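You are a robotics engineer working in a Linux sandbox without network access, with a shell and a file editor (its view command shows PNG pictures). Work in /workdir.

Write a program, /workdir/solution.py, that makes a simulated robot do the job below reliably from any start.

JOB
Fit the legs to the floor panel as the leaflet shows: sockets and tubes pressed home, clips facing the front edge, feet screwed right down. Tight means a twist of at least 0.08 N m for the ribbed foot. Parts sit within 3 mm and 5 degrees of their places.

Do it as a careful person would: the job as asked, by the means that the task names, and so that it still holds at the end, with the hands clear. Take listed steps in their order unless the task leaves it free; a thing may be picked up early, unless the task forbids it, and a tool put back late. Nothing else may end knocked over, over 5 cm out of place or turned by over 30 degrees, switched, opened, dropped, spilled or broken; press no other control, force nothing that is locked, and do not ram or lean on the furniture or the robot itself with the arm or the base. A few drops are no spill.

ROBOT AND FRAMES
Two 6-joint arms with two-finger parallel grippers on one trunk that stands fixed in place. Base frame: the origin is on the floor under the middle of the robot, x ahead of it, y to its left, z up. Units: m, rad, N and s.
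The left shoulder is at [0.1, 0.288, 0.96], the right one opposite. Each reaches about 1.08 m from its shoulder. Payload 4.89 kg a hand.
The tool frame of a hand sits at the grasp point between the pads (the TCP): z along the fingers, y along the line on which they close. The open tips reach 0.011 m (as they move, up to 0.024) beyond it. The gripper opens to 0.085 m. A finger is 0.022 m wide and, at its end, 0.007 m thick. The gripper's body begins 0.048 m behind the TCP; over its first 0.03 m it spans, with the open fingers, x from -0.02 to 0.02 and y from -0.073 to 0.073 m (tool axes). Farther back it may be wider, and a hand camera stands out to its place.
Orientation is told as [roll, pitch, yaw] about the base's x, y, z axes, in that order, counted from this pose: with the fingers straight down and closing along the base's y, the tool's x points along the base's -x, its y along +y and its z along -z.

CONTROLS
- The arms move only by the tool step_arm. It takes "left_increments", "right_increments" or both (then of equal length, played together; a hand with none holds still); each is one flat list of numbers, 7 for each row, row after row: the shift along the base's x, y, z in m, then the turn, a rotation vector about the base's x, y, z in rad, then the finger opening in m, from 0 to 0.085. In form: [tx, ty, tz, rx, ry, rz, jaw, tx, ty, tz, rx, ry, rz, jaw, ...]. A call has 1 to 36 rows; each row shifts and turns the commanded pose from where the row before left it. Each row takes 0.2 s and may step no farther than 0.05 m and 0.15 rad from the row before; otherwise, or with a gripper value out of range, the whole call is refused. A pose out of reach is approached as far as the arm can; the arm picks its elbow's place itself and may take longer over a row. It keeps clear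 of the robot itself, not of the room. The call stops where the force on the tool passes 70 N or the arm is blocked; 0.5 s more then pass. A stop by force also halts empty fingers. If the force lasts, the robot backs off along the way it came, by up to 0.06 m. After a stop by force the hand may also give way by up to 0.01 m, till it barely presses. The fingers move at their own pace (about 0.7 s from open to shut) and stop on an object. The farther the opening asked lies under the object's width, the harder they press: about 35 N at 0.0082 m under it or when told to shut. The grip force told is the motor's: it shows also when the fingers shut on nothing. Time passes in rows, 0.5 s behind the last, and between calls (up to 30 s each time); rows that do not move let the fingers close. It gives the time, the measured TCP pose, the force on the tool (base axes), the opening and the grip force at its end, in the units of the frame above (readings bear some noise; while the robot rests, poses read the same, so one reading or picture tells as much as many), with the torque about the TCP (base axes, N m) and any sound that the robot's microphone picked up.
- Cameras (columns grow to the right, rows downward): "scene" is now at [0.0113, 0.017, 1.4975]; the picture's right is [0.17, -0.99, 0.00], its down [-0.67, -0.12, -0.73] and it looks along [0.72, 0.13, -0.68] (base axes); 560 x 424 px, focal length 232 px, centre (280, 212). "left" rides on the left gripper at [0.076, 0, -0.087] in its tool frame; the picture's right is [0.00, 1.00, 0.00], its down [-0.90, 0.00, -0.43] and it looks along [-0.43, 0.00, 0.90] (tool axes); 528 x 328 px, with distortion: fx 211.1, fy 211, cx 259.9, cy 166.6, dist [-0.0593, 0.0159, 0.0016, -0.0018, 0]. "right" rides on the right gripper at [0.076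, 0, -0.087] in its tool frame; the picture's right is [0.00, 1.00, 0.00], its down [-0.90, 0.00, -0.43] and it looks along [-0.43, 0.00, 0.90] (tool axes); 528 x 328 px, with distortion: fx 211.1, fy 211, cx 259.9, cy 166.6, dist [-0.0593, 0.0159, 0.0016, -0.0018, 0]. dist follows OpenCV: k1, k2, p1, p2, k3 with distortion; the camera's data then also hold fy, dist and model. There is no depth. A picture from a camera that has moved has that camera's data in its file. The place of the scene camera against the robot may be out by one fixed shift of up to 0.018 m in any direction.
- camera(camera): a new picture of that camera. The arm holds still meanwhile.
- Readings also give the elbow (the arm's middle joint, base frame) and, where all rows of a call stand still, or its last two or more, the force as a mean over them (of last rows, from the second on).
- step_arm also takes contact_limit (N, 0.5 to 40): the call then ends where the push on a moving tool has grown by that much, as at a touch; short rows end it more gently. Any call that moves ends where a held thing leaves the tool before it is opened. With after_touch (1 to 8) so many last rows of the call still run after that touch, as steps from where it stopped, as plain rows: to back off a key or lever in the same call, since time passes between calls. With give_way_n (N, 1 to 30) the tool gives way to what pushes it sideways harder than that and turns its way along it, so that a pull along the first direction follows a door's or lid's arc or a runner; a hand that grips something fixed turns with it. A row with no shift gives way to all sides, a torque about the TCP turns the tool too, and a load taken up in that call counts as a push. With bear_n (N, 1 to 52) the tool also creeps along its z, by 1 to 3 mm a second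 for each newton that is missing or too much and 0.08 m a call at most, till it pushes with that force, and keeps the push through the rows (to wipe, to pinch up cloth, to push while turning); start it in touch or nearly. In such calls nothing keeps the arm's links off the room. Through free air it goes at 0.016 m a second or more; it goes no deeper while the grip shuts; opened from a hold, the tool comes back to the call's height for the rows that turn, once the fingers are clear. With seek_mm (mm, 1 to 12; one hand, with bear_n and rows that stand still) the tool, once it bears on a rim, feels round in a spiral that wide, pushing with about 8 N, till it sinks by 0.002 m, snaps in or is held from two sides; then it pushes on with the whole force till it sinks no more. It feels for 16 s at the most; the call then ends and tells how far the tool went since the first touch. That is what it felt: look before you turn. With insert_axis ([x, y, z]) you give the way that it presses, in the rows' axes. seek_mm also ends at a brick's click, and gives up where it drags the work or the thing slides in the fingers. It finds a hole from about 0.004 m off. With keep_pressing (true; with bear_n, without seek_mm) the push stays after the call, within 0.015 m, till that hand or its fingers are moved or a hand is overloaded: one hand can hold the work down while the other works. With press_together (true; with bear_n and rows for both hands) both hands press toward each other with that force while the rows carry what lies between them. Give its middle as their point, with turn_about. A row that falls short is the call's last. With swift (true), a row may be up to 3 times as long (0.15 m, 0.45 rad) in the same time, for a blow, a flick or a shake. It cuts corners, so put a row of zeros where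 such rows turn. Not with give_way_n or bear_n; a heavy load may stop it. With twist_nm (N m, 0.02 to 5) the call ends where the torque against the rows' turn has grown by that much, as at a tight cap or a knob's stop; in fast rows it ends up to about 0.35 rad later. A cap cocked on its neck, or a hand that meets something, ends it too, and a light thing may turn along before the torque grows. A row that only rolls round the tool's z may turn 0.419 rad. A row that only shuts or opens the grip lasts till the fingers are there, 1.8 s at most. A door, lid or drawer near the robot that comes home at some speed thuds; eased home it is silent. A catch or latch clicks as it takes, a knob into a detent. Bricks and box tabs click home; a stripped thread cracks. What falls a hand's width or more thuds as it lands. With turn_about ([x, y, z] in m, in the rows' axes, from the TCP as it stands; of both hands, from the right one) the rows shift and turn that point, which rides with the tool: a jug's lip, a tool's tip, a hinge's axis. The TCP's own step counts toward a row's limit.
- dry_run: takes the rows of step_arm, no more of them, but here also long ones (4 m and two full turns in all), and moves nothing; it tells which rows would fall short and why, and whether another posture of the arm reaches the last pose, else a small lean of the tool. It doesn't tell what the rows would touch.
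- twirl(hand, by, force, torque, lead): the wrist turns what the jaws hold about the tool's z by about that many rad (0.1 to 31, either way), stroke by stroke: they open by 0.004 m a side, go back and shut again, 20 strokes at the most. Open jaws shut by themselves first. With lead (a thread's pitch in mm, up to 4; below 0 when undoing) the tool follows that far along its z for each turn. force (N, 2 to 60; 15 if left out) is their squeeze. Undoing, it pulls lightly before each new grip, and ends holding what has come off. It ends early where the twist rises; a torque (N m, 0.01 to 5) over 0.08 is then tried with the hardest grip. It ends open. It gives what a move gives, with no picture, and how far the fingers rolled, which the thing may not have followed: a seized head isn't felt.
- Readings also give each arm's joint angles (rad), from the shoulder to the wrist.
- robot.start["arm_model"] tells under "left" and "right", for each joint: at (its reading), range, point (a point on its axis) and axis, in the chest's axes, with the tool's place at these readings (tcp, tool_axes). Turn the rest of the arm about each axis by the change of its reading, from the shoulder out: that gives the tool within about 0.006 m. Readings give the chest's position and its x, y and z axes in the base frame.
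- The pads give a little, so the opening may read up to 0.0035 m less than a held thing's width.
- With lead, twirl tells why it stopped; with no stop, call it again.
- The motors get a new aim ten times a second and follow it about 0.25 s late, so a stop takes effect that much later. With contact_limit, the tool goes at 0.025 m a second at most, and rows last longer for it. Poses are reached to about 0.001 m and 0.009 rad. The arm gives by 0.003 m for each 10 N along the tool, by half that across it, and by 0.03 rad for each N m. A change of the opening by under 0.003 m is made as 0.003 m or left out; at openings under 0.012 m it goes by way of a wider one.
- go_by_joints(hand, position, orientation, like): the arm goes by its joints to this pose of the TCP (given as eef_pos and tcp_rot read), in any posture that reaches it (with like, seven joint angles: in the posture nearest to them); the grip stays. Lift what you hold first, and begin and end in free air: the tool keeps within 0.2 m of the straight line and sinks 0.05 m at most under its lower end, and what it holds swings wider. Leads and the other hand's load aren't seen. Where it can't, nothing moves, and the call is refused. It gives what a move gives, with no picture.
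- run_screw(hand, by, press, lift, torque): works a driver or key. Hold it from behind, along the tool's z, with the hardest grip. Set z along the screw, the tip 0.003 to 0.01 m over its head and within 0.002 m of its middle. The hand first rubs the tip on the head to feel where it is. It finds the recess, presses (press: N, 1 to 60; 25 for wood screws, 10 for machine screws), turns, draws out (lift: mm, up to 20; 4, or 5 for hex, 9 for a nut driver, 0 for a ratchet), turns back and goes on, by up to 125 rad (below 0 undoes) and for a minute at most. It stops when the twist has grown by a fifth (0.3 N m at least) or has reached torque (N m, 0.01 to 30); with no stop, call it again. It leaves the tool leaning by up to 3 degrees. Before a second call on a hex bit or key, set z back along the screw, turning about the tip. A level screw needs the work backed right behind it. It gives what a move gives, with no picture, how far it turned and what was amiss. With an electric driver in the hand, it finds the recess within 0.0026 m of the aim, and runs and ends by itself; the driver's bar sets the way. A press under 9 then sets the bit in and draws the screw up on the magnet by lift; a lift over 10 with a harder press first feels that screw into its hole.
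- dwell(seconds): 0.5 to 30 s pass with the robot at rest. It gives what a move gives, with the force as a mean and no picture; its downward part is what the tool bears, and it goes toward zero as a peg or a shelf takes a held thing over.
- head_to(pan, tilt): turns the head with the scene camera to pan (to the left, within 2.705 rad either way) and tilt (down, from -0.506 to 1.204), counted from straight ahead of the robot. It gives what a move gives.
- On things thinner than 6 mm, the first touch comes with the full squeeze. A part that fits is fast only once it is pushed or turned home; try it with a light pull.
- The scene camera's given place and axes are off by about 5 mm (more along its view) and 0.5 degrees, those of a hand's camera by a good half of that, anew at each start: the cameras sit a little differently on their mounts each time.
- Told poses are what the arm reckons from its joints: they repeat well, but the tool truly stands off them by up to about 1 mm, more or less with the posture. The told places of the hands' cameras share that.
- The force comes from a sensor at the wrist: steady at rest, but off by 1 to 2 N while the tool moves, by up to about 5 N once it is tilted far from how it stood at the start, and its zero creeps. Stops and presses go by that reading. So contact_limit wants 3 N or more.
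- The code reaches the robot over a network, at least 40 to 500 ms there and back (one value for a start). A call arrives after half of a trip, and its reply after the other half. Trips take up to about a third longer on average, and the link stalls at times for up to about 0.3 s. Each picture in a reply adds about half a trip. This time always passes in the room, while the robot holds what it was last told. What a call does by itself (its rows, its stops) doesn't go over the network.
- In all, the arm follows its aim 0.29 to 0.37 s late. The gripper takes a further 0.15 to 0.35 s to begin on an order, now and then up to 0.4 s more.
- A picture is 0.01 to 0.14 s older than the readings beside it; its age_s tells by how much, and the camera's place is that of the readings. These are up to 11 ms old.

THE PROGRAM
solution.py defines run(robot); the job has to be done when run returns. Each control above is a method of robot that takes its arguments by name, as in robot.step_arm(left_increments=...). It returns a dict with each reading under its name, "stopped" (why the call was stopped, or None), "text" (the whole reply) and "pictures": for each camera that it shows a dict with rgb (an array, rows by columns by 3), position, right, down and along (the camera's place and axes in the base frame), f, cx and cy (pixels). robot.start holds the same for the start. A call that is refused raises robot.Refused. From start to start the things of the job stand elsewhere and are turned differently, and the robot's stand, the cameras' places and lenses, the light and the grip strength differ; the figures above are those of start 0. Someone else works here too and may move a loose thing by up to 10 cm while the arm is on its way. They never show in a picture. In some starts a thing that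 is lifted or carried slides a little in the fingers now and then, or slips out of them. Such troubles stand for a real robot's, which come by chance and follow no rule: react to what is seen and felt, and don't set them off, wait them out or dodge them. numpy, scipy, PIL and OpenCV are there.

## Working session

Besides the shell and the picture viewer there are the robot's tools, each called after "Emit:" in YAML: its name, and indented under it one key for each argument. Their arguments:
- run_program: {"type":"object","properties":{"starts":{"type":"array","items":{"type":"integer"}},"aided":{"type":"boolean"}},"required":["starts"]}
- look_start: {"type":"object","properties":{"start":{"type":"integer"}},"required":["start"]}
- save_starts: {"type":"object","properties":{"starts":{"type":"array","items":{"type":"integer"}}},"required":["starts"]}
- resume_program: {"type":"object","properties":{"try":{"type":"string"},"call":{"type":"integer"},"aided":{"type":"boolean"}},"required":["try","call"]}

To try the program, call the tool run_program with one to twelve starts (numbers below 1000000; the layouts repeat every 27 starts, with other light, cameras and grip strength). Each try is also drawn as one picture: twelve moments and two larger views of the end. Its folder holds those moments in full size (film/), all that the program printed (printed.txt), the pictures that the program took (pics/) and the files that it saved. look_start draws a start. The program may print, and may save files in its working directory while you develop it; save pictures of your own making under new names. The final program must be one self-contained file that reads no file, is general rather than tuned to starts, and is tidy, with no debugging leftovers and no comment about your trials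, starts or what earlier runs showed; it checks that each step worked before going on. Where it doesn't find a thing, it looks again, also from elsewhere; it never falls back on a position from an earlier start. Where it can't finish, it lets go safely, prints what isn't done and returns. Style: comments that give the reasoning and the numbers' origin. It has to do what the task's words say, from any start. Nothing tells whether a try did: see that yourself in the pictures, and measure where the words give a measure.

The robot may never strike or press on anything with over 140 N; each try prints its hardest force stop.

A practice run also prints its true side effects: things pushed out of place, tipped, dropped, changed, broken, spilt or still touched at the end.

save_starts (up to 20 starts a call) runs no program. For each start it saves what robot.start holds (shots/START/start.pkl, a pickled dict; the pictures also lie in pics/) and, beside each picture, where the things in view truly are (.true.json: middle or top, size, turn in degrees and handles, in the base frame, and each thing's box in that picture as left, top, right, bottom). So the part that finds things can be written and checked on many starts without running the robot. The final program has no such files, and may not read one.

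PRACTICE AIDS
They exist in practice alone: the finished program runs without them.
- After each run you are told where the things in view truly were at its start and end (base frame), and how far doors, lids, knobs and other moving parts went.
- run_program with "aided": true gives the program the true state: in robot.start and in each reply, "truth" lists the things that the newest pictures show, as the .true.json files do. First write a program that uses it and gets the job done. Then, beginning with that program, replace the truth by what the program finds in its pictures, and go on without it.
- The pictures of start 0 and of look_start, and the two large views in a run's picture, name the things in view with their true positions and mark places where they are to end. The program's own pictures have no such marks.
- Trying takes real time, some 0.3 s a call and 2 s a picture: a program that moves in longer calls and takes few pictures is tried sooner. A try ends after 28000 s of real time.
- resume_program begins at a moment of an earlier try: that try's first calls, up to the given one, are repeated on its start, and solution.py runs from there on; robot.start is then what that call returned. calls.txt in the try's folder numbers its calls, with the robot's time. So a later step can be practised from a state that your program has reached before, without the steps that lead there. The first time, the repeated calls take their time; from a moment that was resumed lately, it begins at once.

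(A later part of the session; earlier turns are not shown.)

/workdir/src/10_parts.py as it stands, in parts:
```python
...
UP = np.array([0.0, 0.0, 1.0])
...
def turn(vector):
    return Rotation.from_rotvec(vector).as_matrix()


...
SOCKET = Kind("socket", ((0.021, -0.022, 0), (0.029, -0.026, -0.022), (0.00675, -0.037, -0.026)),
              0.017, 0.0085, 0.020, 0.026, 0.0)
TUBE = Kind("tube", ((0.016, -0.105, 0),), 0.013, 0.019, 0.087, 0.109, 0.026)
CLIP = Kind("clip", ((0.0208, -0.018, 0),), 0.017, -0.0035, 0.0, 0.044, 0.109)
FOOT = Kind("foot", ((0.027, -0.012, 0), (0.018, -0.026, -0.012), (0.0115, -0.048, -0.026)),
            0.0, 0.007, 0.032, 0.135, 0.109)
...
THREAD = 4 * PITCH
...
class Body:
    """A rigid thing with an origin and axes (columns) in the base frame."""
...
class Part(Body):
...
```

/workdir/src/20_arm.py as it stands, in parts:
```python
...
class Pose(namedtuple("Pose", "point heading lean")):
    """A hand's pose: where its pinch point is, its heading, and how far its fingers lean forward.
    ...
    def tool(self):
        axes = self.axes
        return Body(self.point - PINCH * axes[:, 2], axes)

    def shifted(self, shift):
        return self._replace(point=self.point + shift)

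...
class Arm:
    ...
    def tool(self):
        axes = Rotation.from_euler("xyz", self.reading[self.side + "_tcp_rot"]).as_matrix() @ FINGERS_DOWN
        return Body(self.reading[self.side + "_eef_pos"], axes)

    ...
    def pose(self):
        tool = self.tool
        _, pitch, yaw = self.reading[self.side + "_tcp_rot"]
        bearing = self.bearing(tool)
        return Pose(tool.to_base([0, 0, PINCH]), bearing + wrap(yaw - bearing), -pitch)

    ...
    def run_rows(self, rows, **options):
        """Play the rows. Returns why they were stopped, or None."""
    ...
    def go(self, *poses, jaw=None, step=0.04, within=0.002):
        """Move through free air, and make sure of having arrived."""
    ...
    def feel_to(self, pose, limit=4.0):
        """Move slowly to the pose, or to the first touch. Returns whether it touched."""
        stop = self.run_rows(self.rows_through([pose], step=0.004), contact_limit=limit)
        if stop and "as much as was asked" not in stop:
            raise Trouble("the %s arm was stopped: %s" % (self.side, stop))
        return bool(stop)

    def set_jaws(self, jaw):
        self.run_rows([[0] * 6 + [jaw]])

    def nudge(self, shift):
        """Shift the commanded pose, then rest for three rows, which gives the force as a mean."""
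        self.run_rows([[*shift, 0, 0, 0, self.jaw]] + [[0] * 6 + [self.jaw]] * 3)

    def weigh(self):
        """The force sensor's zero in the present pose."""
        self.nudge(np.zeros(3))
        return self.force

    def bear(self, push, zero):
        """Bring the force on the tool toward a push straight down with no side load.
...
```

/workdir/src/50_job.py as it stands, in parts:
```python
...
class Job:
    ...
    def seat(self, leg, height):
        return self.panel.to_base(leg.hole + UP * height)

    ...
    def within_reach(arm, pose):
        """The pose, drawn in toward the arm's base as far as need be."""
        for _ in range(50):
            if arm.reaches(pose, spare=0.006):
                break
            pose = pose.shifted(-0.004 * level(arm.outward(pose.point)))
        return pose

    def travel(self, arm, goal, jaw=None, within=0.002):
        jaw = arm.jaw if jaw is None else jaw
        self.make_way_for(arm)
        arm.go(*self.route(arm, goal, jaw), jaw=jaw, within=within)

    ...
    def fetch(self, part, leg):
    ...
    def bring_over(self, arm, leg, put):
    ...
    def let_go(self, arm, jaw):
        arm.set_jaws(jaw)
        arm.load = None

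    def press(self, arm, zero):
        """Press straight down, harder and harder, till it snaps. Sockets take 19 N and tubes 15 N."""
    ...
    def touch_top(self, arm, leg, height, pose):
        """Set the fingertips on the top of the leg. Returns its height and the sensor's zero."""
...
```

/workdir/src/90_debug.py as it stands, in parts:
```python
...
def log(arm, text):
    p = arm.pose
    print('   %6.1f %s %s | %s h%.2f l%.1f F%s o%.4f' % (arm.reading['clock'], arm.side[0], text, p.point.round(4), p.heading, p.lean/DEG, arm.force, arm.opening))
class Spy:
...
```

Emit:
run_program:
  starts: [2]
  aided: true

```text
start 2: the program ran to its end; ended at 1797 s after 851 calls; force stops 0; side effects: none; picture: runs/019_start2/film.png
truly, at the start (base frame, m): plinth clip middle [0.896, 0.57, 0.766], turned -46.0 degrees; plinth clip middle [0.914, -0.194, 0.766], turned 84.0 degrees; leg socket middle [0.727, 0.432, 0.771], turned -90.0 degrees; leg tube middle [0.915, 0.41, 0.804], turned -90.0 degrees; ribbed foot middle [0.82, 0.432, 0.778], turned -90.0 degrees; leg socket middle [0.727, 0.527, 0.771], turned -90.0 degrees; leg tube middle [0.915, 0.475, 0.804], turned -90.0 degrees; ribbed foot middle [0.82, 0.527, 0.778], turned -90.0 degrees; leg socket middle [0.727, -0.092, 0.771], turned -90.0 degrees; leg tube middle [0.915, -0.07, 0.804], turned -90.0 degrees; ribbed foot middle [0.82, -0.092, 0.778], turned -90.0 degrees; leg socket middle [0.727, -0.187, 0.771], turned -90.0 degrees; leg tube middle [0.915, -0.135, 0.804], turned -90.0 degrees; ribbed foot middle [0.82, -0.187, 0.778], turned -90.0 degrees; unit floor panel middle [0.82, 0.17, 0.761], turned -90.0 degrees; leg kit board middle [0.815, 0.17, 0.758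], turned -90.0 degrees
truly, at the end (base frame, m): plinth clip middle [0.743, 0.305, 0.81], turned -89.0 degrees; plinth clip middle [0.743, 0.035, 0.81], turned -90.0 degrees; leg socket middle [0.89, 0.305, 0.778], turned -100.0 degrees; leg tube middle [0.891, 0.305, 0.827], turned 164.0 degrees; ribbed foot middle [0.891, 0.305, 0.881], turned -167.0 degrees; leg socket middle [0.75, 0.305, 0.778], turned -107.0 degrees; leg tube middle [0.751, 0.304, 0.827], turned -135.0 degrees; ribbed foot middle [0.751, 0.304, 0.881], turned -139.0 degrees; leg socket middle [0.891, 0.035, 0.778], turned -77.0 degrees; leg tube middle [0.89, 0.035, 0.827], turned 50.0 degrees; ribbed foot middle [0.89, 0.035, 0.881], turned 103.0 degrees; leg socket middle [0.751, 0.035, 0.778], turned -76.0 degrees; leg tube middle [0.75, 0.034, 0.827], turned -76.0 degrees; ribbed foot middle [0.75, 0.034, 0.881], turned -74.0 degrees
0.03 | [0.7512 0.3048 0.8976] h-0.57 l-0.2 F[-1.4  1.1  0.9] o0.0541
   1705.1 l twist 0.00 | [0.7512 0.3047 0.8976] h-0.62 l-0.2 F[-1.5  0.9  0.8] o0.0541
   1706.1 l twist 0.01 | [0.7512 0.3047 0.8976] h-0.67 l-0.2 F[-1.6  0.7  0.4] o0.0541
   1707.1 l twist 0.01 | [0.7512 0.3047 0.8976] h-0.72 l-0.2 F[-1.4  0.8  0.6] o0.0541
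   1708.1 l twist 0.02 | [0.7512 0.3048 0.8976] h-0.77 l-0.2 F[-1.   0.8  0.8] o0.0541
   1709.1 l twist 0.03 | [0.7512 0.3047 0.8976] h-0.82 l-0.2 F[-1.1  0.8  0.6] o0.0541
   1710.1 l twist 0.02 | [0.7512 0.3047 0.8976] h-0.87 l-0.2 F[-1.2  1.   0.5] o0.0541
   1711.2 l twist 0.02 | [0.7512 0.3047 0.8976] h-0.92 l-0.2 F[-1.4  1.   0.7] o0.0541
   1712.2 l twist 0.02 | [0.7512 0.3047 0.8976] h-0.97 l-0.2 F[-1.2  0.8  0.5] o0.0541
   1713.2 l twist 0.01 | [0.7512 0.3047 0.8976] h-1.02 l-0.2 F[-1.4  0.9  0.7] o0.0541
   1714.2 l twist 0.01 | [0.7511 0.3046 0.8976] h-1.07 l-0.2 F[-1.3  0.5  0.9] o0.0541
   1715.2 l twist 0.01 | [0.7511 0.3046 0.8976] h-1.12 l-0.2 F[-1.5  0.6  0.4] o0.0541
   1716.2 l twist 0.00 | [0.7511 0.3046 0.8976] h-1.17 l-0.2 F[-1.6  0.9  0.7] o0.0541
   1717.2 l twist 0.02 | [0.7511 0.3045 0.8976] h-1.22 l-0.2 F[-0.7  0.8  0.6] o0.0541
   1718.3 l twist 0.03 | [0.7511 0.3045 0.8976] h-1.27 l-0.2 F[-1.1  0.8  0.7] o0.0541
   1719.3 l twist 0.01 | [0.7511 0.3045 0.8976] h-1.32 l-0.2 F[-1.3  0.8  0.3] o0.0541
   1720.3 l twist 0.01 | [0.7511 0.3045 0.8976] h-1.37 l-0.2 F[-1.6  1.4  0.7] o0.0541
   1721.3 l twist 0.00 | [0.7512 0.3045 0.8976] h-1.42 l-0.2 F[-1.4  0.7  0.5] o0.0541
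   1722.3 l twist 0.02 | [0.7512 0.3045 0.8976] h-1.47 l-0.2 F[-1.   1.   0.6] o0.0541
   1723.3 l twist 0.01 | [0.7511 0.3046 0.8976] h-1.52 l-0.2 F[-1.2  0.5  0.6] o0.0541
   1740.8 l gripped [-0.4  0.1  0.4] | [0.7503 0.3047 0.8978] h2.84 l-0.0 F[-1.4  1.1  0.7] o0.0541
   1756.3 l turned 37.3 [-0.8  0.1 14.1] twist 0.11 | [0.7507 0.3043 0.8975] h-2.82 l-0.1 F[-1.8  1.1 14.4] o0.0541
   1769.8 l top 0.4 ['pop', 'snap', 'pop', 'snap', 'pop', 'snap', 'pop'] | [0.7499 0.3048 0.9174] h-0.16 l-0.1 F[-1.   0.5  2.2] o0.0224
   -> [('clip', [0.743, 0.305, 0.81], -89.0, 0), ('socket', [0.75, 0.305, 0.778], -107.0, 0), ('tube', [0.751, 0.304, 0.827], -135.0, 0), ('foot', [0.751, 0.304, 0.881], -139.0, 0)]
[('rear right', ['socket', 'tube', 'foot'], False), ('rear left', ['socket', 'tube', 'foot'], False), ('front right', ['socket', 'tube', 'clip', 'foot'], False), ('front left', ['socket', 'tube', 'clip', 'foot'], False)]
cpu 7.753173368000001
```

```bash
cd /workdir; grep -v " l twist \| r twist " runs/019_start2/printed.txt | cut -c1-190 | head -190
```

```text
{'name': 'plinth clip', 'centre': [0.896, 0.57, 0.766], 'size': [0.044, 0.056, 0.028], 'yaw': -46.0, 'tilt': 0, 'foot_top_z': [0.752, 0.78]}
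{'name': 'plinth clip', 'centre': [0.914, -0.194, 0.766], 'size': [0.044, 0.056, 0.028], 'yaw': 84.0, 'tilt': 0, 'foot_top_z': [0.752, 0.78]}
14 parts
socket rear right
     80.5 l hover | [ 0.7268 -0.092   0.8267] h-0.48 l6.0 F[0.1 0.2 0.1] o0.0624
     92.0 l held [-0.6 -0.1  0.6] tilt 1 dyaw 0.0 | [0.8911 0.0346 0.8593] h-0.26 l6.3 F[-0.3  0.  -0.1] o0.0406
    101.9 l touch 1.4 mm high | [0.8908 0.0343 0.7893] h-0.26 l5.8 F[-0.4  0.2  1.6] o0.0406
      [call 55 108.4 heard 'snap']
    110.0 l snapped True | [0.8902 0.0345 0.7866] h-0.26 l5.8 F[ 0.7  1.2 -6.9] o0.0406
   -> [('socket', [0.889, 0.035, 0.778], -77.0, 0)]
socket rear left
    119.3 l hover | [0.7264 0.4325 0.8272] h0.20 l-0.2 F[-0.1 -0.3  0.6] o0.0614
    132.6 l held [-0.1 -0.2 -0.2] tilt 0 dyaw 0.0 | [0.8894 0.3042 0.8584] h0.03 l0.1 F[0.1 0.1 0.2] o0.0400
    142.6 l touch 1.2 mm high | [0.8907 0.3043 0.7884] h0.03 l-0.0 F[-0.2  0.3  1.3] o0.0400
      [call 81 149.2 heard 'snap']
    150.8 l snapped True | [0.8904 0.3048 0.7868] h0.04 l-0.0 F[-0.4  0.2 -4.9] o0.0400
   -> [('socket', [0.89, 0.305, 0.778], -101.0, 0)]
socket front right
    164.1 r hover | [ 0.7269 -0.1867  0.8265] h0.16 l-0.2 F[1.  0.8 0. ] o0.0624
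    173.8 r held [-0.4  0.1  0.4] tilt 0 dyaw 0.0 | [0.7504 0.0363 0.8592] h0.41 l-0.0 F[ 0.9  0.7 -0.1] o0.0403
    183.9 r touch 1.3 mm high | [0.7499 0.0351 0.7889] h0.41 l-0.0 F[0.4 0.5 0.4] o0.0403
      [call 104 190.3 heard 'snap']
    192.0 r snapped True | [0.7495 0.0352 0.7867] h0.42 l0.2 F[ 0.5  0.3 -5.5] o0.0403
   -> [('socket', [0.749, 0.035, 0.778], -76.0, 0)]
socket front left
    204.7 l hover | [0.7268 0.5263 0.826 ] h0.33 l0.1 F[-0.3  0.1  0.6] o0.0621
    218.4 l held [-0.   0.   0.5] tilt 0 dyaw 0.0 | [0.7505 0.3045 0.858 ] h0.01 l-0.0 F[-0.5  1.1  0.9] o0.0400
    229.8 l touch 9.8 mm high | [0.7504 0.3042 0.7973] h0.01 l-0.2 F[-0.2  0.9 -0.2] o0.0400
      [call 129 234.7 heard 'snap']
    236.3 l snapped True | [0.7501 0.3038 0.7946] h0.00 l-0.4 F[-0.5 -0.2 -7.8] o0.0400
   -> [('socket', [0.75, 0.305, 0.778], -108.0, 0)]
tube rear right
    250.6 r hover | [ 0.9153 -0.07    0.8831] h0.91 l14.0 F[ 0.6  0.6 -0.6] o0.0512
    260.4 r held [-0.1  0.1  0.3] tilt 1 dyaw 0.0 | [0.8891 0.0348 0.9411] h0.33 l14.0 F[ 0.4  0.1 -0.7] o0.0317
    271.0 r touch 1.4 mm high | [0.8901 0.0355 0.8608] h0.33 l14.0 F[0.2 0.1 0.8] o0.0317
    281.6 r top 1.2 | [0.8975 0.0371 0.8946] h0.32 l14.2 F[0.3 0.  1.1] o0.0218
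      [call 160 286.5 heard 'snap']
    288.1 r snapped True | [0.8974 0.0371 0.8945] h0.32 l14.2 F[ 0.1 -0.4 -0.6] o0.0218
   -> [('socket', [0.89, 0.035, 0.778], -77.0, 0), ('tube', [0.89, 0.035, 0.827], -124.0, 0)]
tube rear left
    299.4 l hover | [0.915  0.4093 0.8833] h0.69 l0.1 F[-0.6  0.6  0.6] o0.0541
    310.2 l held [-0.4 -0.3  0.7] tilt 1 dyaw 0.0 | [0.8901 0.3038 0.942 ] h0.04 l0.1 F[-0.4  0.9 -0.4] o0.0317
    317.5 l touch 1.2 mm high | [0.8897 0.3039 0.8609] h0.03 l-0.2 F[-0.2  0.5  0.8] o0.0317
    328.0 l top 1.5 | [0.8898 0.3051 0.8925] h0.04 l-0.1 F[-0.6  0.5  1.7] o0.0224
      [call 188 333.8 heard 'snap']
    336.1 l snapped True | [0.8902 0.3051 0.8927] h0.03 l-0.0 F[-0.5  0.8  0.1] o0.0218
   -> [('socket', [0.89, 0.305, 0.778], -100.0, 0), ('tube', [0.89, 0.305, 0.827], -128.0, 0)]
tube front right
    347.3 r hover | [ 0.9153 -0.1355  0.8832] h0.15 l5.9 F[0.5 0.5 0. ] o0.0525
    357.5 r held [0.3 0.1 0.2] tilt 0 dyaw 0.0 | [0.7497 0.0351 0.9421] h0.41 l6.2 F[-0.2 -0.5 -0.7] o0.0317
    364.8 r touch 1.6 mm high | [0.7497 0.0353 0.8619] h0.41 l6.1 F[0.4 0.1 1. ] o0.0317
    375.5 r top 1.2 | [0.7589 0.0387 0.8933] h0.41 l6.1 F[0.6 0.2 0.6] o0.0224
      [call 215 380.4 heard 'snap']
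    382.0 r snapped True | [0.7586 0.0387 0.8933] h0.41 l5.7 F[0.5 1.2 0.1] o0.0224
   -> [('socket', [0.75, 0.035, 0.778], -76.0, 0), ('tube', [0.75, 0.035, 0.827], -75.0, 0)]
tube front left
    392.7 l hover | [0.9151 0.4749 0.8829] h0.24 l-0.4 F[-0.5  0.2  0.3] o0.0515
    405.5 l held [-0.1  0.3  0.9] tilt 0 dyaw 0.0 | [0.7502 0.3051 0.9423] h0.01 l0.2 F[-0.5  0.6  0.1] o0.0307
    416.0 l touch 1.1 mm high | [0.7502 0.3049 0.8613] h0.01 l0.1 F[-1.3  0.2  2.2] o0.0307
    426.5 l top 1.5 | [0.7498 0.3045 0.8925] h0.02 l-0.0 F[-0.9  0.2  1.7] o0.0221
      [call 247 431.3 heard 'snap']
    432.9 l snapped True | [0.75   0.3044 0.8925] h0.02 l0.2 F[-0.7  0.2  0.2] o0.0221
   -> [('socket', [0.75, 0.305, 0.778], -108.0, 0), ('tube', [0.75, 0.305, 0.827], -103.0, 0)]
clip front right
    443.7 r hover | [ 0.9078 -0.1937  0.8184] h-0.10 l-0.0 F[ 1.1  0.6 -0.6] o0.0538
    461.4 r held [-0.4  0.2  0.1] tilt 0 dyaw 0.3 | [0.7503 0.036  0.9606] h3.14 l-0.2 F[ 1.   0.1 -0.7] o0.0416
    474.3 r touch -1.2 mm high | [0.7504 0.0352 0.826 ] h3.14 l-0.0 F[ 0.7 -0.2 -0.1] o0.0416
   -> [('clip', [0.743, 0.035, 0.81], -90.0, 0), ('socket', [0.75, 0.035, 0.778], -76.0, 0), ('tube', [0.75, 0.035, 0.827], -75.0, 0)]
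clip front left
    489.6 l hover | [0.9012 0.5742 0.8181] h0.76 l-0.1 F[-0.5  0.1  0.6] o0.0541
    502.3 l held [-0.1  0.3 -0.4] tilt 0 dyaw 0.3 | [0.7503 0.3048 0.9597] h-0.00 l-0.1 F[-0.5  0.3  0. ] o0.0416
    515.2 l touch -0.6 mm high | [0.7498 0.3052 0.8262] h-0.00 l0.3 F[-0.8  0.4  0.3] o0.0416
   -> [('clip', [0.743, 0.305, 0.81], -88.0, 0), ('socket', [0.75, 0.305, 0.778], -108.0, 0), ('tube', [0.75, 0.305, 0.827], -103.0, 0)]
foot rear right
    522.9 l hover | [ 0.8205 -0.093   0.8396] h-0.42 l5.8 F[-0.7  0.1  0.4] o0.0742
    533.9 l held [-0.3 -0.5 -0.2] tilt 0 dyaw 0.0 | [0.8764 0.0412 0.981 ] h-0.26 l6.0 F[-0.4 -0.3  0.1] o0.0541
      [call 306 543.8 heard 'pop']
    543.8 l touch 0.1 mm high | [0.8901 0.0343 0.9149] h-0.27 l5.8 F[-0.8  0.3  1.3] o0.0541
      [call 307 545.4 heard 'snap']
    545.4 l strokes 0.26 -1.58 0.72 | [0.8901 0.0343 0.9149] h-0.27 l5.8 F[-0.5  0.   0.2] o0.0666
    556.3 l gripped [ 0.  -0.3  0. ] | [0.8901 0.0351 0.9137] h0.71 l15.2 F[-0.6  0.4  0.9] o0.0531
      [call 316 564.0 heard 'pop']
    564.0 l turned 2.3 [-1.1 -1.5  5.7] twist 0.06 | [0.8902 0.0349 0.9125] h-1.58 l15.3 F[-1.7 -0.8  6.6] o0.0528
      [call 317 565.9 heard 'snap']
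    578.8 l gripped [ 0.  -0.4  0. ] | [0.89   0.0351 0.9133] h0.71 l14.8 F[-0.8  0.2  0.9] o0.0538
      [call 326 586.4 heard 'pop']
    586.4 l turned 4.6 [-0.2 -0.7  5.2] twist 0.07 | [0.8899 0.0358 0.9117] h-1.59 l15.1 F[-1.  -0.1  6.1] o0.0538
      [call 327 588.3 heard 'snap']
    601.3 l gripped [-0.1  0.2  2.4] | [0.8904 0.0353 0.9114] h0.72 l15.2 F[-1.2  0.5  3.5] o0.0538
      [call 336 608.9 heard 'pop']
    608.9 l turned 6.9 [-0.6 -1.9  4.3] twist 0.06 | [0.8898 0.0354 0.91  ] h-1.59 l15.3 F[-1.7 -1.6  5.4] o0.0538
    623.9 l gripped [-0.3 -0.1  0.1] | [0.8897 0.0344 0.9096] h0.72 l15.0 F[-1.   0.2  1.2] o0.0541
    632.3 l turned 9.2 [-0.9  0.5  4.1] twist 0.05 | [0.8906 0.0358 0.9084] h-1.58 l15.1 F[-1.6  0.8  5.2] o0.0541
    647.0 l gripped [0.  0.2 0. ] | [0.8901 0.0352 0.9087] h0.72 l15.3 F[-1.3  0.5  0.7] o0.0541
    655.4 l turned 11.5 [-0.5 -1.3  5.4] twist 0.09 | [0.8906 0.0352 0.9073] h-1.58 l15.3 F[-1.8 -1.   6.1] o0.0541
    670.7 l gripped [0.1 0.2 0. ] | [0.8894 0.0349 0.9066] h0.71 l15.2 F[-1.1  0.5  0.7] o0.0538
    678.3 l turned 13.8 [ 0.4 -0.6  5.4] twist 0.08 | [0.8905 0.0359 0.9052] h-1.58 l15.5 F[-0.8 -0.3  6.1] o0.0538
    692.9 l gripped [0.  0.2 0.1] | [0.89  0.035 0.906] h0.72 l14.8 F[-1.2  0.6  0.8] o0.0531
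    700.6 l turned 16.1 [ 0.  -1.2  5.9] twist 0.08 | [0.8903 0.0355 0.9047] h-1.58 l15.2 F[-1.2 -0.8  6.6] o0.0531
    715.4 l gripped [ 0.   0.2 -0.1] | [0.8898 0.0357 0.9042] h0.72 l15.2 F[-1.2  0.8  1.1] o0.0528
    723.9 l turned 18.4 [-0.3 -1.2  5. ] twist 0.05 | [0.8902 0.0358 0.9028] h-1.58 l15.3 F[-1.5 -0.6  6.2] o0.0528
    738.9 l gripped [-0.1  0.1  0.1] | [0.89   0.0341 0.903 ] h0.72 l15.0 F[-1.1  0.7  1.4] o0.0538
    747.7 l turned 20.7 [-1.3  0.5  5.7] twist 0.06 | [0.8906 0.0357 0.9018] h-1.58 l15.1 F[-2.3  1.1  7. ] o0.0538
    762.4 l gripped [-0.3 -0.1 -0.1] | [0.8901 0.0351 0.901 ] h0.71 l15.0 F[-1.2  0.3  0.7] o0.0538
    770.4 l turned 23.0 [ 0.9 -0.7  3.6] twist 0.07 | [0.8914 0.0359 0.8995] h-1.58 l15.1 F[ 0.  -0.3  4.4] o0.0538
    785.0 l gripped [ 0.2  0.1 -0.1] | [0.8903 0.0353 0.8994] h0.71 l15.0 F[-1.   0.4  0.6] o0.0541
    793.1 l turned 25.3 [ 0.1 -0.4  5.4] twist 0.11 | [0.8906 0.0356 0.8978] h-1.58 l15.2 F[-1.1 -0.1  6.1] o0.0541
    808.1 l gripped [ 0.1 -0.8  0.2] | [0.89   0.035  0.8985] h0.72 l14.8 F[-1.  -0.3  0.6] o0.0538
    818.1 l turned 27.6 [ 0.3 -0.8  8.8] twist 0.10 | [0.89   0.0356 0.8982] h-1.59 l15.1 F[-0.8 -0.3  9.2] o0.0538
    831.6 l gripped [-0.2 -0.1  0.6] | [0.8902 0.035  0.8979] h0.71 l14.8 F[-1.   0.5  1. ] o0.0538
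    843.2 l turned 29.9 [-0.9 -1.3  8.9] twist 0.10 | [0.89   0.0354 0.8978] h-1.58 l15.4 F[-1.7 -0.7  9.3] o0.0538
    858.3 l gripped [-0.2 -0.2  0.2] | [0.8899 0.0357 0.8981] h0.71 l14.6 F[-1.   0.7  0.9] o0.0528
    869.9 l turned 32.2 [-0.1 -2.   8.8] twist 0.16 | [0.8897 0.035  0.898 ] h-1.58 l15.0 F[-0.9 -1.1  9.5] o0.0528
    884.7 l gripped [-0.1  0.  -0.1] | [0.89   0.0352 0.8976] h0.72 l14.8 F[-0.9  0.6  0.8] o0.0531
    895.5 l turned 34.5 [-2.  -1.1  8.4] twist 0.14 | [0.8903 0.0354 0.8976] h-1.58 l15.1 F[-2.8 -0.5  9.3] o0.0531
    908.0 l top 0.4 ['pop', 'snap', 'pop', 'snap', 'pop', 'snap', 'pop'] | [0.8972 0.0316 0.9198] h-0.43 l14.9 F[-0.6 -0.3  1. ] o0.0227
   -> [('socket', [0.89, 0.035, 0.778], -77.0, 0), ('tube', [0.89, 0.036, 0.827], 51.0, 0), ('foot', [0.89, 0.036, 0.881], 104.0, 0)]
foot rear left
    913.4 l hover | [0.8198 0.432  0.8409] h0.19 l0.1 F[-0.8  0.3  0.6] o0.0742
    924.4 l held [-0.5  0.3  0.4] tilt 1 dyaw 0.0 | [0.8894 0.3046 0.9799] h0.04 l-0.2 F[-0.9  0.8  0.1] o0.0528
    934.1 l touch 0.3 mm high | [0.8895 0.305  0.9146] h0.04 l0.2 F[-0.5  0.2  1.2] o0.0528
    935.6 l strokes 0.00 -2.79 2.86 | [0.8895 0.305  0.9146] h0.04 l0.2 F[-0.7  0.4  0.7] o0.0666
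    949.4 l gripped [ 0.  -0.4  0.3] | [0.8899 0.3048 0.914 ] h2.86 l-0.1 F[-1.   0.   0.4] o0.0531
    960.9 l turned 5.6 [-0.7 -0.3  5.6] twist 0.00 | [0.8902 0.3049 0.9105] h-2.78 l-0.1 F[-1.7  0.1  5.7] o0.0531
    980.7 l gripped [-0.2  0.3 -0.1] | [0.8897 0.3051 0.9106] h2.86 l-0.1 F[-1.1  0.3  0.2] o0.0541
      [call 500 990.3 heard 'pop']
    992.2 l turned 11.3 [-0.2  0.3  6.3] twist 0.02 | [0.8902 0.3051 0.907 ] h-2.78 l-0.1 F[-1.1  0.3  6.6] o0.0541
      [call 502 994.0 heard 'snap']
   1012.8 l gripped [0.9 0.4 2.6] | [0.8907 0.3047 0.9077] h2.86 l-0.1 F[0.2 0.7 2.6] o0.0531
      [call 512 1022.5 heard 'pop']
   1024.3 l turned 16.9 [0.2 0.6 6.1] twist 0.02 | [0.8909 0.3051 0.904 ] h-2.79 l-0.1 F[-0.5  0.9  6.1] o0.0531
      [call 514 1026.1 heard 'snap']
   1044.9 l gripped [-0.1 -0.2  0.1] | [0.8902 0.3051 0.9032] h2.87 l0.1 F[-0.8 -0.2  0.2] o0.0538
      [call 524 1054.6 heard 'pop']
   1056.4 l turned 22.6 [-0.5 -0.9  6.9] twist 0.03 | [0.8897 0.3053 0.8999] h-2.79 l0.1 F[-1.2 -0.9  7. ] o0.0538
      [call 526 1058.2 heard 'snap']
   1077.3 l gripped [-0.4  0.4 -0.2] | [0.8907 0.3047 0.9003] h2.86 l-0.0 F[-0.8  0.5  0.3] o0.0538
      [call 536 1090.5 heard 'pop']
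   1092.4 l turned 28.3 [-0.8  0.3 11. ] twist 0.07 | [0.8905 0.3046 0.8985] h-2.79 l-0.0 F[-1.2  0.4 11.5] o0.0538
   1113.4 l gripped [-0.2 -0.2 -0.2] | [0.8895 0.3047 0.8977] h2.86 l-0.3 F[-0.6  0.1  0.4] o0.0531
   1129.0 l turned 33.9 [-1.2  0.4 13.8] twist 0.08 | [0.89   0.3045 0.8974] h-2.79 l-0.4 F[-1.6  0.7 14.4] o0.0531
   1150.5 l gripped [ 0.1 -0.3  0.1] | [0.89   0.3048 0.8982] h2.86 l0.5 F[-0.9  0.3  0.5] o0.0541
      [call 560 1162.1 STOP stopped in row 30 (left hand): the torque grew by the amount asked; the commanded pose is now the measured one]
   1162.1 l turned 37.9 [0.1 0.4 3. ] twist -0.01 | [0.8898 0.3041 0.8982] h-1.13 l0.4 F[-0.9  1.   3.4] o0.0541
   1195.3 l top 0.6 ['pop', 'snap', 'pop', 'snap', 'pop', 'snap', 'pop'] | [0.89   0.3046 0.9176] h-0.14 l-0.1 F[-0.7  0.6  1.7] o0.0218
   -> [('socket', [0.89, 0.305, 0.778], -100.0, 0), ('tube', [0.89, 0.305, 0.827], 164.0, 0), ('foot', [0.89, 0.305, 0.881], -167.0, 0)]
foot front right
   1205.2 r hover | [ 0.8204 -0.1873  0.84  ] h0.13 l-0.1 F[ 1.7  0.4 -1.1] o0.0742
   1219.1 r held [ 0.3 -0.2 -0.1] tilt 0 dyaw 0.0 | [0.7504 0.0349 0.9796] h0.41 l-0.1 F[ 1.4 -0.2 -1.1] o0.0538
   1224.0 r touch 0.2 mm high | [0.7506 0.035  0.9147] h0.40 l0.3 F[1.1 0.4 0.3] o0.0538
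   1225.4 r strokes 0.00 -2.42 3.23 | [0.7506 0.035  0.9147] h0.40 l0.3 F[ 1.2  0.3 -0.4] o0.0659
   1239.0 r gripped [0.  0.1 0.1] | [0.7505 0.0344 0.914 ] h3.23 l0.2 F[ 1.3 -0.3 -0.9] o0.0528
   1250.7 r turned 5.7 [-0.2 -0.6  5.5] twist -0.01 | [0.7505 0.0344 0.9105] h-2.42 l0.1 F[ 1.1 -1.   4.5] o0.0528
   1271.5 r gripped [ 0.2 -0.2  0.1] | [0.7502 0.0347 0.9111] h3.23 l-0.4 F[ 1.4 -0.4 -0.6] o0.0541
      [call 627 1281.1 heard 'pop']
   1283.2 r turned 11.3 [0.  1.  5.2] twist 0.03 | [0.75   0.0353 0.9074] h-2.41 l-0.3 F[1.2 0.8 4.5] o0.0541
      [call 629 1285.2 heard 'snap']
   1304.0 r gripped [ 0.2  0.6 -0.1] | [0.7498 0.0353 0.9073] h3.23 l-0.0 F[ 1.6  0.4 -1.2] o0.0538
      [call 639 1313.7 heard 'pop']
   1315.5 r turned 16.9 [-0.7 -0.4  8.5] twist 0.03 | [0.75   0.034  0.9038] h-2.42 l-0.2 F[ 0.7 -0.6  7.4] o0.0538
      [call 641 1317.3 heard 'snap']
   1336.8 r gripped [-0.1 -0.4  0.3] | [0.7505 0.0349 0.9035] h3.23 l-0.0 F[ 1.6 -0.8 -0.9] o0.0538
   1348.2 r turned 22.6 [-0.6  0.   6.2] twist 0.02 | [0.7502 0.0348 0.8997] h-2.41 l-0.0 F[ 1.1 -0.4  5. ] o0.0531
   1366.9 r gripped [ 0.  -0.4  0. ] | [0.7501 0.0348 0.8997] h3.23 l-0.2 F[ 1.4 -0.5 -0.9] o0.0541
      [call 661 1379.7 heard 'pop']
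   1381.5 r turned 28.2 [-0.8 -1.2 11.3] twist 0.15 | [0.7498 0.0357 0.8978] h-2.41 l-0.3 F[ 0.6 -1.3 10.4] o0.0541
      [call 663 1383.8 heard 'snap']
   1401.8 r gripped [ 0.2 -0.1  0.4] | [0.75   0.0349 0.8982] h3.23 l0.1 F[ 1.8 -0.7 -0.5] o0.0531
      [call 672 1416.4 heard 'pop']
   1419.0 r turned 33.9 [-1.8 -0.9 15.8] twist 0.12 | [0.7504 0.0348 0.898 ] h-2.42 l-0.2 F[-0.2 -1.5 14.9] o0.0531
   1440.1 r gripped [ 0.5 -0.9  0. ] | [0.7497 0.0351 0.8982] h3.23 l0.1 F[ 1.4 -0.3 -1. ] o0.0538
      [call 684 1449.1 STOP stopped in row 22 (right hand): the torque grew by the amount asked; the commanded pose is now the measured one]
   1449.1 r turned 36.7 [ 0.3 -0.9  2.5] twist -0.02 | [0.7505 0.0343 0.8983] h0.41 l0.2 F[ 1.2 -0.3  1.5] o0.0538
   1480.9 r top 0.3 ['pop', 'snap', 'pop', 'snap', 'pop', 'snap', 'pop'] | [0.7496 0.035  0.9173] h0.59 l0.1 F[ 1.1  0.1 -0.2] o0.0221
   -> [('clip', [0.743, 0.035, 0.81], -90.0, 0), ('socket', [0.75, 0.035, 0.778], -76.0, 0), ('tube', [0.75, 0.034, 0.827], -76.0, 0), ('foot', [0.75, 0.034, 0.881], -74.0, 0)]
foot front left
   1490.7 l hover | [0.8194 0.527  0.8401] h0.31 l0.2 F[-0.9  1.1  0.8] o0.0749
   1504.5 l held [ 0.  -0.6  0.5] tilt 0 dyaw 0.0 | [0.7504 0.3043 0.9796] h0.01 l-0.1 F[-0.8  1.3  0.5] o0.0538
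      [call 732 1514.2 heard 'pop']
   1514.2 l touch 0.4 mm high | [0.7507 0.3047 0.9145] h0.01 l-0.1 F[-1.3  0.7  2. ] o0.0538
      [call 733 1515.6 heard 'snap']
   1515.6 l strokes 0.00 -2.82 2.83 | [0.7507 0.3047 0.9145] h0.01 l-0.1 F[-1.   0.7  1.1] o0.0659
      [call 739 1527.8 heard 'pop']
   1529.4 l gripped [-0.2  0.2 -0.2] | [0.7504 0.3053 0.9145] h2.83 l-0.0 F[-1.4  0.7  0.6] o0.0541
   1541.0 l turned 5.6 [-1.3  0.6  9.5] twist 0.01 | [0.7503 0.3058 0.9107] h-2.81 l0.1 F[-2.5  1.1 10.3] o0.0541
      [call 744 1542.8 heard 'snap']
   1561.6 l gripped [-0.5  0.7  0.4] | [0.7501 0.3052 0.91  ] h2.84 l0.4 F[-1.5  1.3  0.4] o0.0531
   1573.1 l turned 11.3 [-1.3 -0.4  6.3] twist 0.00 | [0.7503 0.3048 0.9062] h-2.81 l0.3 F[-2.3  0.2  6.3] o0.0531
   1593.7 l gripped [0.1 0.  0.3] | [0.7503 0.3051 0.9071] h2.84 l-0.3 F[-1.   1.1  0.7] o0.0538
   1605.2 l turned 16.9 [0.3 0.9 8.5] twist 0.00 | [0.7505 0.3049 0.9034] h-2.81 l-0.4 F[-0.8  2.   8.9] o0.0538
```

```bash
cd /workdir && cat > src/exp_base.py <<'E'
def restore(robot, done):
    j = Job(Spy(robot)); j.panel = Body([.82, .17, .77]); c = j.panel.origin
    j.pegs = [c + [.095, y, .006] for y in (.24, .305, -.24, -.305)]
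    for leg in j.legs:
        for k in done:
            if k is not CLIP or leg.front: leg.parts[k.name] = Part(k, j.seat(leg, k.home), turn(UP*np.pi))
    return j
def M(arm): return np.array(arm.reading[arm.side + '_moment'])
E
cat > src/exp1.py <<'E'
def run(robot):
    j = restore(robot, (SOCKET, TUBE, CLIP)); arm = j.arms[0]
    j.loose = [Part(FOOT, [.82, .17 + y, .802]) for y in (.262, .357, -.357)]
    j.legs[0].parts['foot'] = Part(FOOT, j.seat(j.legs[0], FOOT.home + THREAD))
    arm.go(j.within_reach(arm, arm.pose.shifted(UP*.05)))
    # free air
    j.travel(arm, Pose(np.array([.8, .3, .97]), 0, 0))
    for i in range(5): arm.nudge([.0002, 0, 0]); print('small', arm.tool.origin, arm.reading['left_tcp_rot'])
    for i in range(4): arm.nudge([0, 0, 0]); print('zero', arm.tool.origin, arm.reading['left_tcp_rot'])
    for i in range(5): arm.nudge([0, .003*(-1)**i, 0]); print('3mm', arm.tool.origin, arm.reading['left_tcp_rot'])
    for n, d in ((1, .05), (1, .14), (7, .14), (3, .4)):
        for i in range(5): arm.run_rows([[0, 0, 0, 0, 0, d*(-1)**i, arm.jaw]]*n); print('turn', n, d, arm.tool.origin, arm.reading['left_tcp_rot'])
    leg = j.legs[1]
    arm, put = j.fetch(j.loose[0], leg); j.bring_over(arm, leg, put)
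    arm.feel_to(arm.pose.shifted(-UP*.014)); j.let_go(arm, .066)
    home = Pose(j.seat(leg, FOOT.home + THREAD - FOOT.pinch), 0, 0)
    def state(): return arm.sounds[-1] if arm.sounds else 'snap'
    for down in (0, 8, 16):
        for d in ([1, 0, 0], [0, 1, 0], [-1, 0, 0]):
            arm.go(home, jaw=.066, within=.0005)
            for i in range(2): arm.nudge(home.point - arm.pose.point)
            zero = arm.weigh(); m0 = M(arm); arm.set_jaws(0); arm.bear(down, zero); arm.bear(down, zero)
            p0 = arm.pose.point; log(arm, 'down %d dir %s start %s' % (down, d, state())); n = 0
            while n < 12 and state() == 'snap':
                arm.nudge(np.array(d)*.0003); n += 1
                print('      ', n, ((arm.pose.point - p0)*1000).round(1), (arm.force - zero).round(1), (M(arm) - m0).round(2))
            while n > 0:
                arm.nudge(-np.array(d)*.0003*min(n, 2)); n -= 2
            print('      back', state(), ((arm.pose.point - p0)*1000).round(1), (arm.force - zero).round(1), (M(arm) - m0).round(2))
            arm.set_jaws(.066); print('      open', state())
            if state() != 'snap':
                h, zero = j.touch_top(arm, leg, FOOT.home + THREAD, home); print('      top', h - FOOT.home - THREAD, j.press(arm, zero))
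                arm.go(arm.pose.shifted(UP*.01)); arm.set_jaws(.066)
                if not arm.sounds: arm.sounds = ['pop']
E
cat src/10_parts.py src/20_arm.py src/50_job.py src/90_debug.py src/95_truth.py src/exp_base.py src/exp1.py > solution.py && python3 -c "import solution"
```

```text
(no output)
```

Emit:
resume_program:
  try: "runs/019_start2"
  call: 307
  aided: true

```text
start 2: the program ran to its end; ended at 967 s after 265 calls; force stops 0; side effects: none; picture: runs/020_start2/film.png
truly, at the start (base frame, m): plinth clip middle [0.896, 0.57, 0.766], turned -46.0 degrees; plinth clip middle [0.914, -0.194, 0.766], turned 84.0 degrees; leg socket middle [0.727, 0.432, 0.771], turned -90.0 degrees; leg tube middle [0.915, 0.41, 0.804], turned -90.0 degrees; ribbed foot middle [0.82, 0.432, 0.778], turned -90.0 degrees; leg socket middle [0.727, 0.527, 0.771], turned -90.0 degrees; leg tube middle [0.915, 0.475, 0.804], turned -90.0 degrees; ribbed foot middle [0.82, 0.527, 0.778], turned -90.0 degrees; leg socket middle [0.727, -0.092, 0.771], turned -90.0 degrees; leg tube middle [0.915, -0.07, 0.804], turned -90.0 degrees; ribbed foot middle [0.82, -0.092, 0.778], turned -90.0 degrees; leg socket middle [0.727, -0.187, 0.771], turned -90.0 degrees; leg tube middle [0.915, -0.135, 0.804], turned -90.0 degrees; ribbed foot middle [0.82, -0.187, 0.778], turned -90.0 degrees; unit floor panel middle [0.82, 0.17, 0.761], turned -90.0 degrees; leg kit board middle [0.815, 0.17, 0.758], turned -90.0 degrees
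truly, at the end (base frame, m): plinth clip middle [0.744, 0.306, 0.81], turned -88.0 degrees; plinth clip middle [0.744, 0.035, 0.81], turned -90.0 degrees; leg socket middle [0.891, 0.305, 0.778], turned -100.0 degrees; leg tube middle [0.89, 0.305, 0.827], turned -128.0 degrees; ribbed foot middle [0.89, 0.305, 0.897], turned -101.0 degrees; leg socket middle [0.751, 0.305, 0.778], turned -108.0 degrees; leg tube middle [0.751, 0.305, 0.827], turned -103.0 degrees; ribbed foot middle [0.82, 0.527, 0.778], turned -90.0 degrees; leg socket middle [0.891, 0.035, 0.778], turned -77.0 degrees; leg tube middle [0.89, 0.035, 0.827], turned -124.0 degrees; ribbed foot middle [0.89, 0.035, 0.897], turned -82.0 degrees; leg socket middle [0.751, 0.035, 0.778], turned -76.0 degrees; leg tube middle [0.751, 0.035, 0.827], turned -75.0 degrees; ribbed foot middle [0.82, -0.187, 0.778], turned -90.0 degrees; unit floor panel middle [0.821, 0.17, 0.761], turned -90.0 degrees; leg kit board middle [0.815, 0.17, 0.758], turned -90.0 degrees
      4 [ 0.6 -0.  -0. ] [-1.7  0.4 16.2] [-0.01  0.2  -0.01]
       5 [ 1.   0.3 -0. ] [-2.1  0.4 15.6] [-0.02  0.2   0.  ]
       6 [ 1.   0.3 -0. ] [-2.1  0.5 15.2] [-0.04  0.16  0.  ]
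       7 [ 1.5  0.4 -0. ] [-4.3  0.2 15.1] [-0.04  0.16 -0.01]
       8 [ 1.8  0.3 -0. ] [-4.2  0.3 15.2] [-0.05  0.15 -0.01]
       9 [ 1.8  0.3 -0. ] [-4.1  0.2 15.2] [-0.03  0.14  0.  ]
       10 [ 2.   0.3 -0. ] [-6.   0.3 15. ] [-0.04  0.1  -0.01]
       11 [ 2.   0.3 -0. ] [-5.7  0.4 15.2] [-0.05  0.12  0.  ]
       12 [ 2.   0.3 -0. ] [-5.8  0.2 15.2] [-0.02  0.1   0.  ]
      back snap [1.4 0.2 0. ] [ 0.2  0.4 15. ] [-0.02 -0.08  0.01]
      open snap
    889.5 l down 16 dir [0, 1, 0] start snap | [0.8902 0.3047 0.9144] h0.00 l0.1 F[-1.8 -0.6 15.8] o0.0528
       1 [0.1 0.1 0. ] [-0.6 -1.2 14.9] [-0.02  0.08  0.01]
       2 [0.1 0.1 0. ] [-0.5 -1.  14.8] [-0.04  0.08  0.  ]
       3 [0.1 0.1 0.1] [-0.6 -1.5 14.9] [-0.08  0.1   0.01]
       4 [ 0.1 -0.1  0.1] [-0.9 -2.1 15.5] [-0.15  0.15  0.01]
       5 [0.2 0.  0.1] [-0.9 -2.  15.7] [-0.15  0.14  0.01]
       6 [0.1 0.3 0.1] [-0.2 -3.  15.6] [-0.22  0.16  0.02]
       7 [0.1 0.4 0.1] [-0.3 -2.8 15.5] [-0.21  0.14  0.02]
       8 [0.2 0.6 0.1] [-0.2 -3.7 15.5] [-0.19  0.14  0.02]
       9 [0.2 0.9 0. ] [-0.1 -3.2 15.4] [-0.22  0.15  0.02]
       10 [0.2 1.1 0. ] [-0.5 -3.6 15.6] [-0.21  0.08  0.02]
       11 [0.2 1.2 0. ] [-0.3 -3.5 15.5] [-0.19  0.12  0.02]
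       12 [0.1 1.4 0. ] [-0.1 -5.8 15.5] [-0.22  0.09  0.02]
      back snap [0.2 0.6 0. ] [-0.5  0.  15.3] [-0.06  0.04  0.01]
      open snap
    935.1 l down 16 dir [-1, 0, 0] start snap | [0.8901 0.3047 0.9139] h0.00 l0.1 F[-2.3  0.6 15.9] o0.0528
       1 [0. 0. 0.] [-1.5  0.2 15.4] [0.02 0.16 0.01]
       2 [-0.4  0.3  0. ] [ 0.1 -1.  15.2] [0.  0.1 0. ]
       3 [-0.4  0.4  0. ] [ 0.1 -0.9 15.1] [-0.01  0.1   0.  ]
       4 [-0.4  0.4  0. ] [ 0.2 -0.6 14.9] [-0.05  0.11  0.  ]
       5 [-0.4  0.4  0. ] [ 0.1 -0.9 15. ] [-0.01  0.1  -0.01]
       6 [-0.5  0.2  0. ] [ 2.4  0.3 14.8] [ 0.02  0.08 -0.01]
       7 [-0.8 -0.   0.2] [ 1.9  0.6 14.7] [-0.01  0.05 -0.01]
       8 [-1.   0.2  0.2] [ 3.5 -0.7 14.5] [-0.03  0.07  0.  ]
       9 [-1.1  0.3  0.2] [ 3.1 -0.7 14.5] [-0.01  0.04  0.01]
       10 [-1.2  0.3  0.2] [ 2.9 -0.8 14.4] [0.01 0.05 0.  ]
       11 [-1.2  0.3  0.1] [ 2.8 -0.7 14.7] [0.01 0.06 0.  ]
       12 [-1.6  0.4  0.2] [ 7.1 -0.5 14.1] [-0.03  0.01  0.02]
      back snap [-0.5  0.1  0. ] [-2.2  0.4 15.2] [ 0.    0.09 -0.01]
      open snap
```

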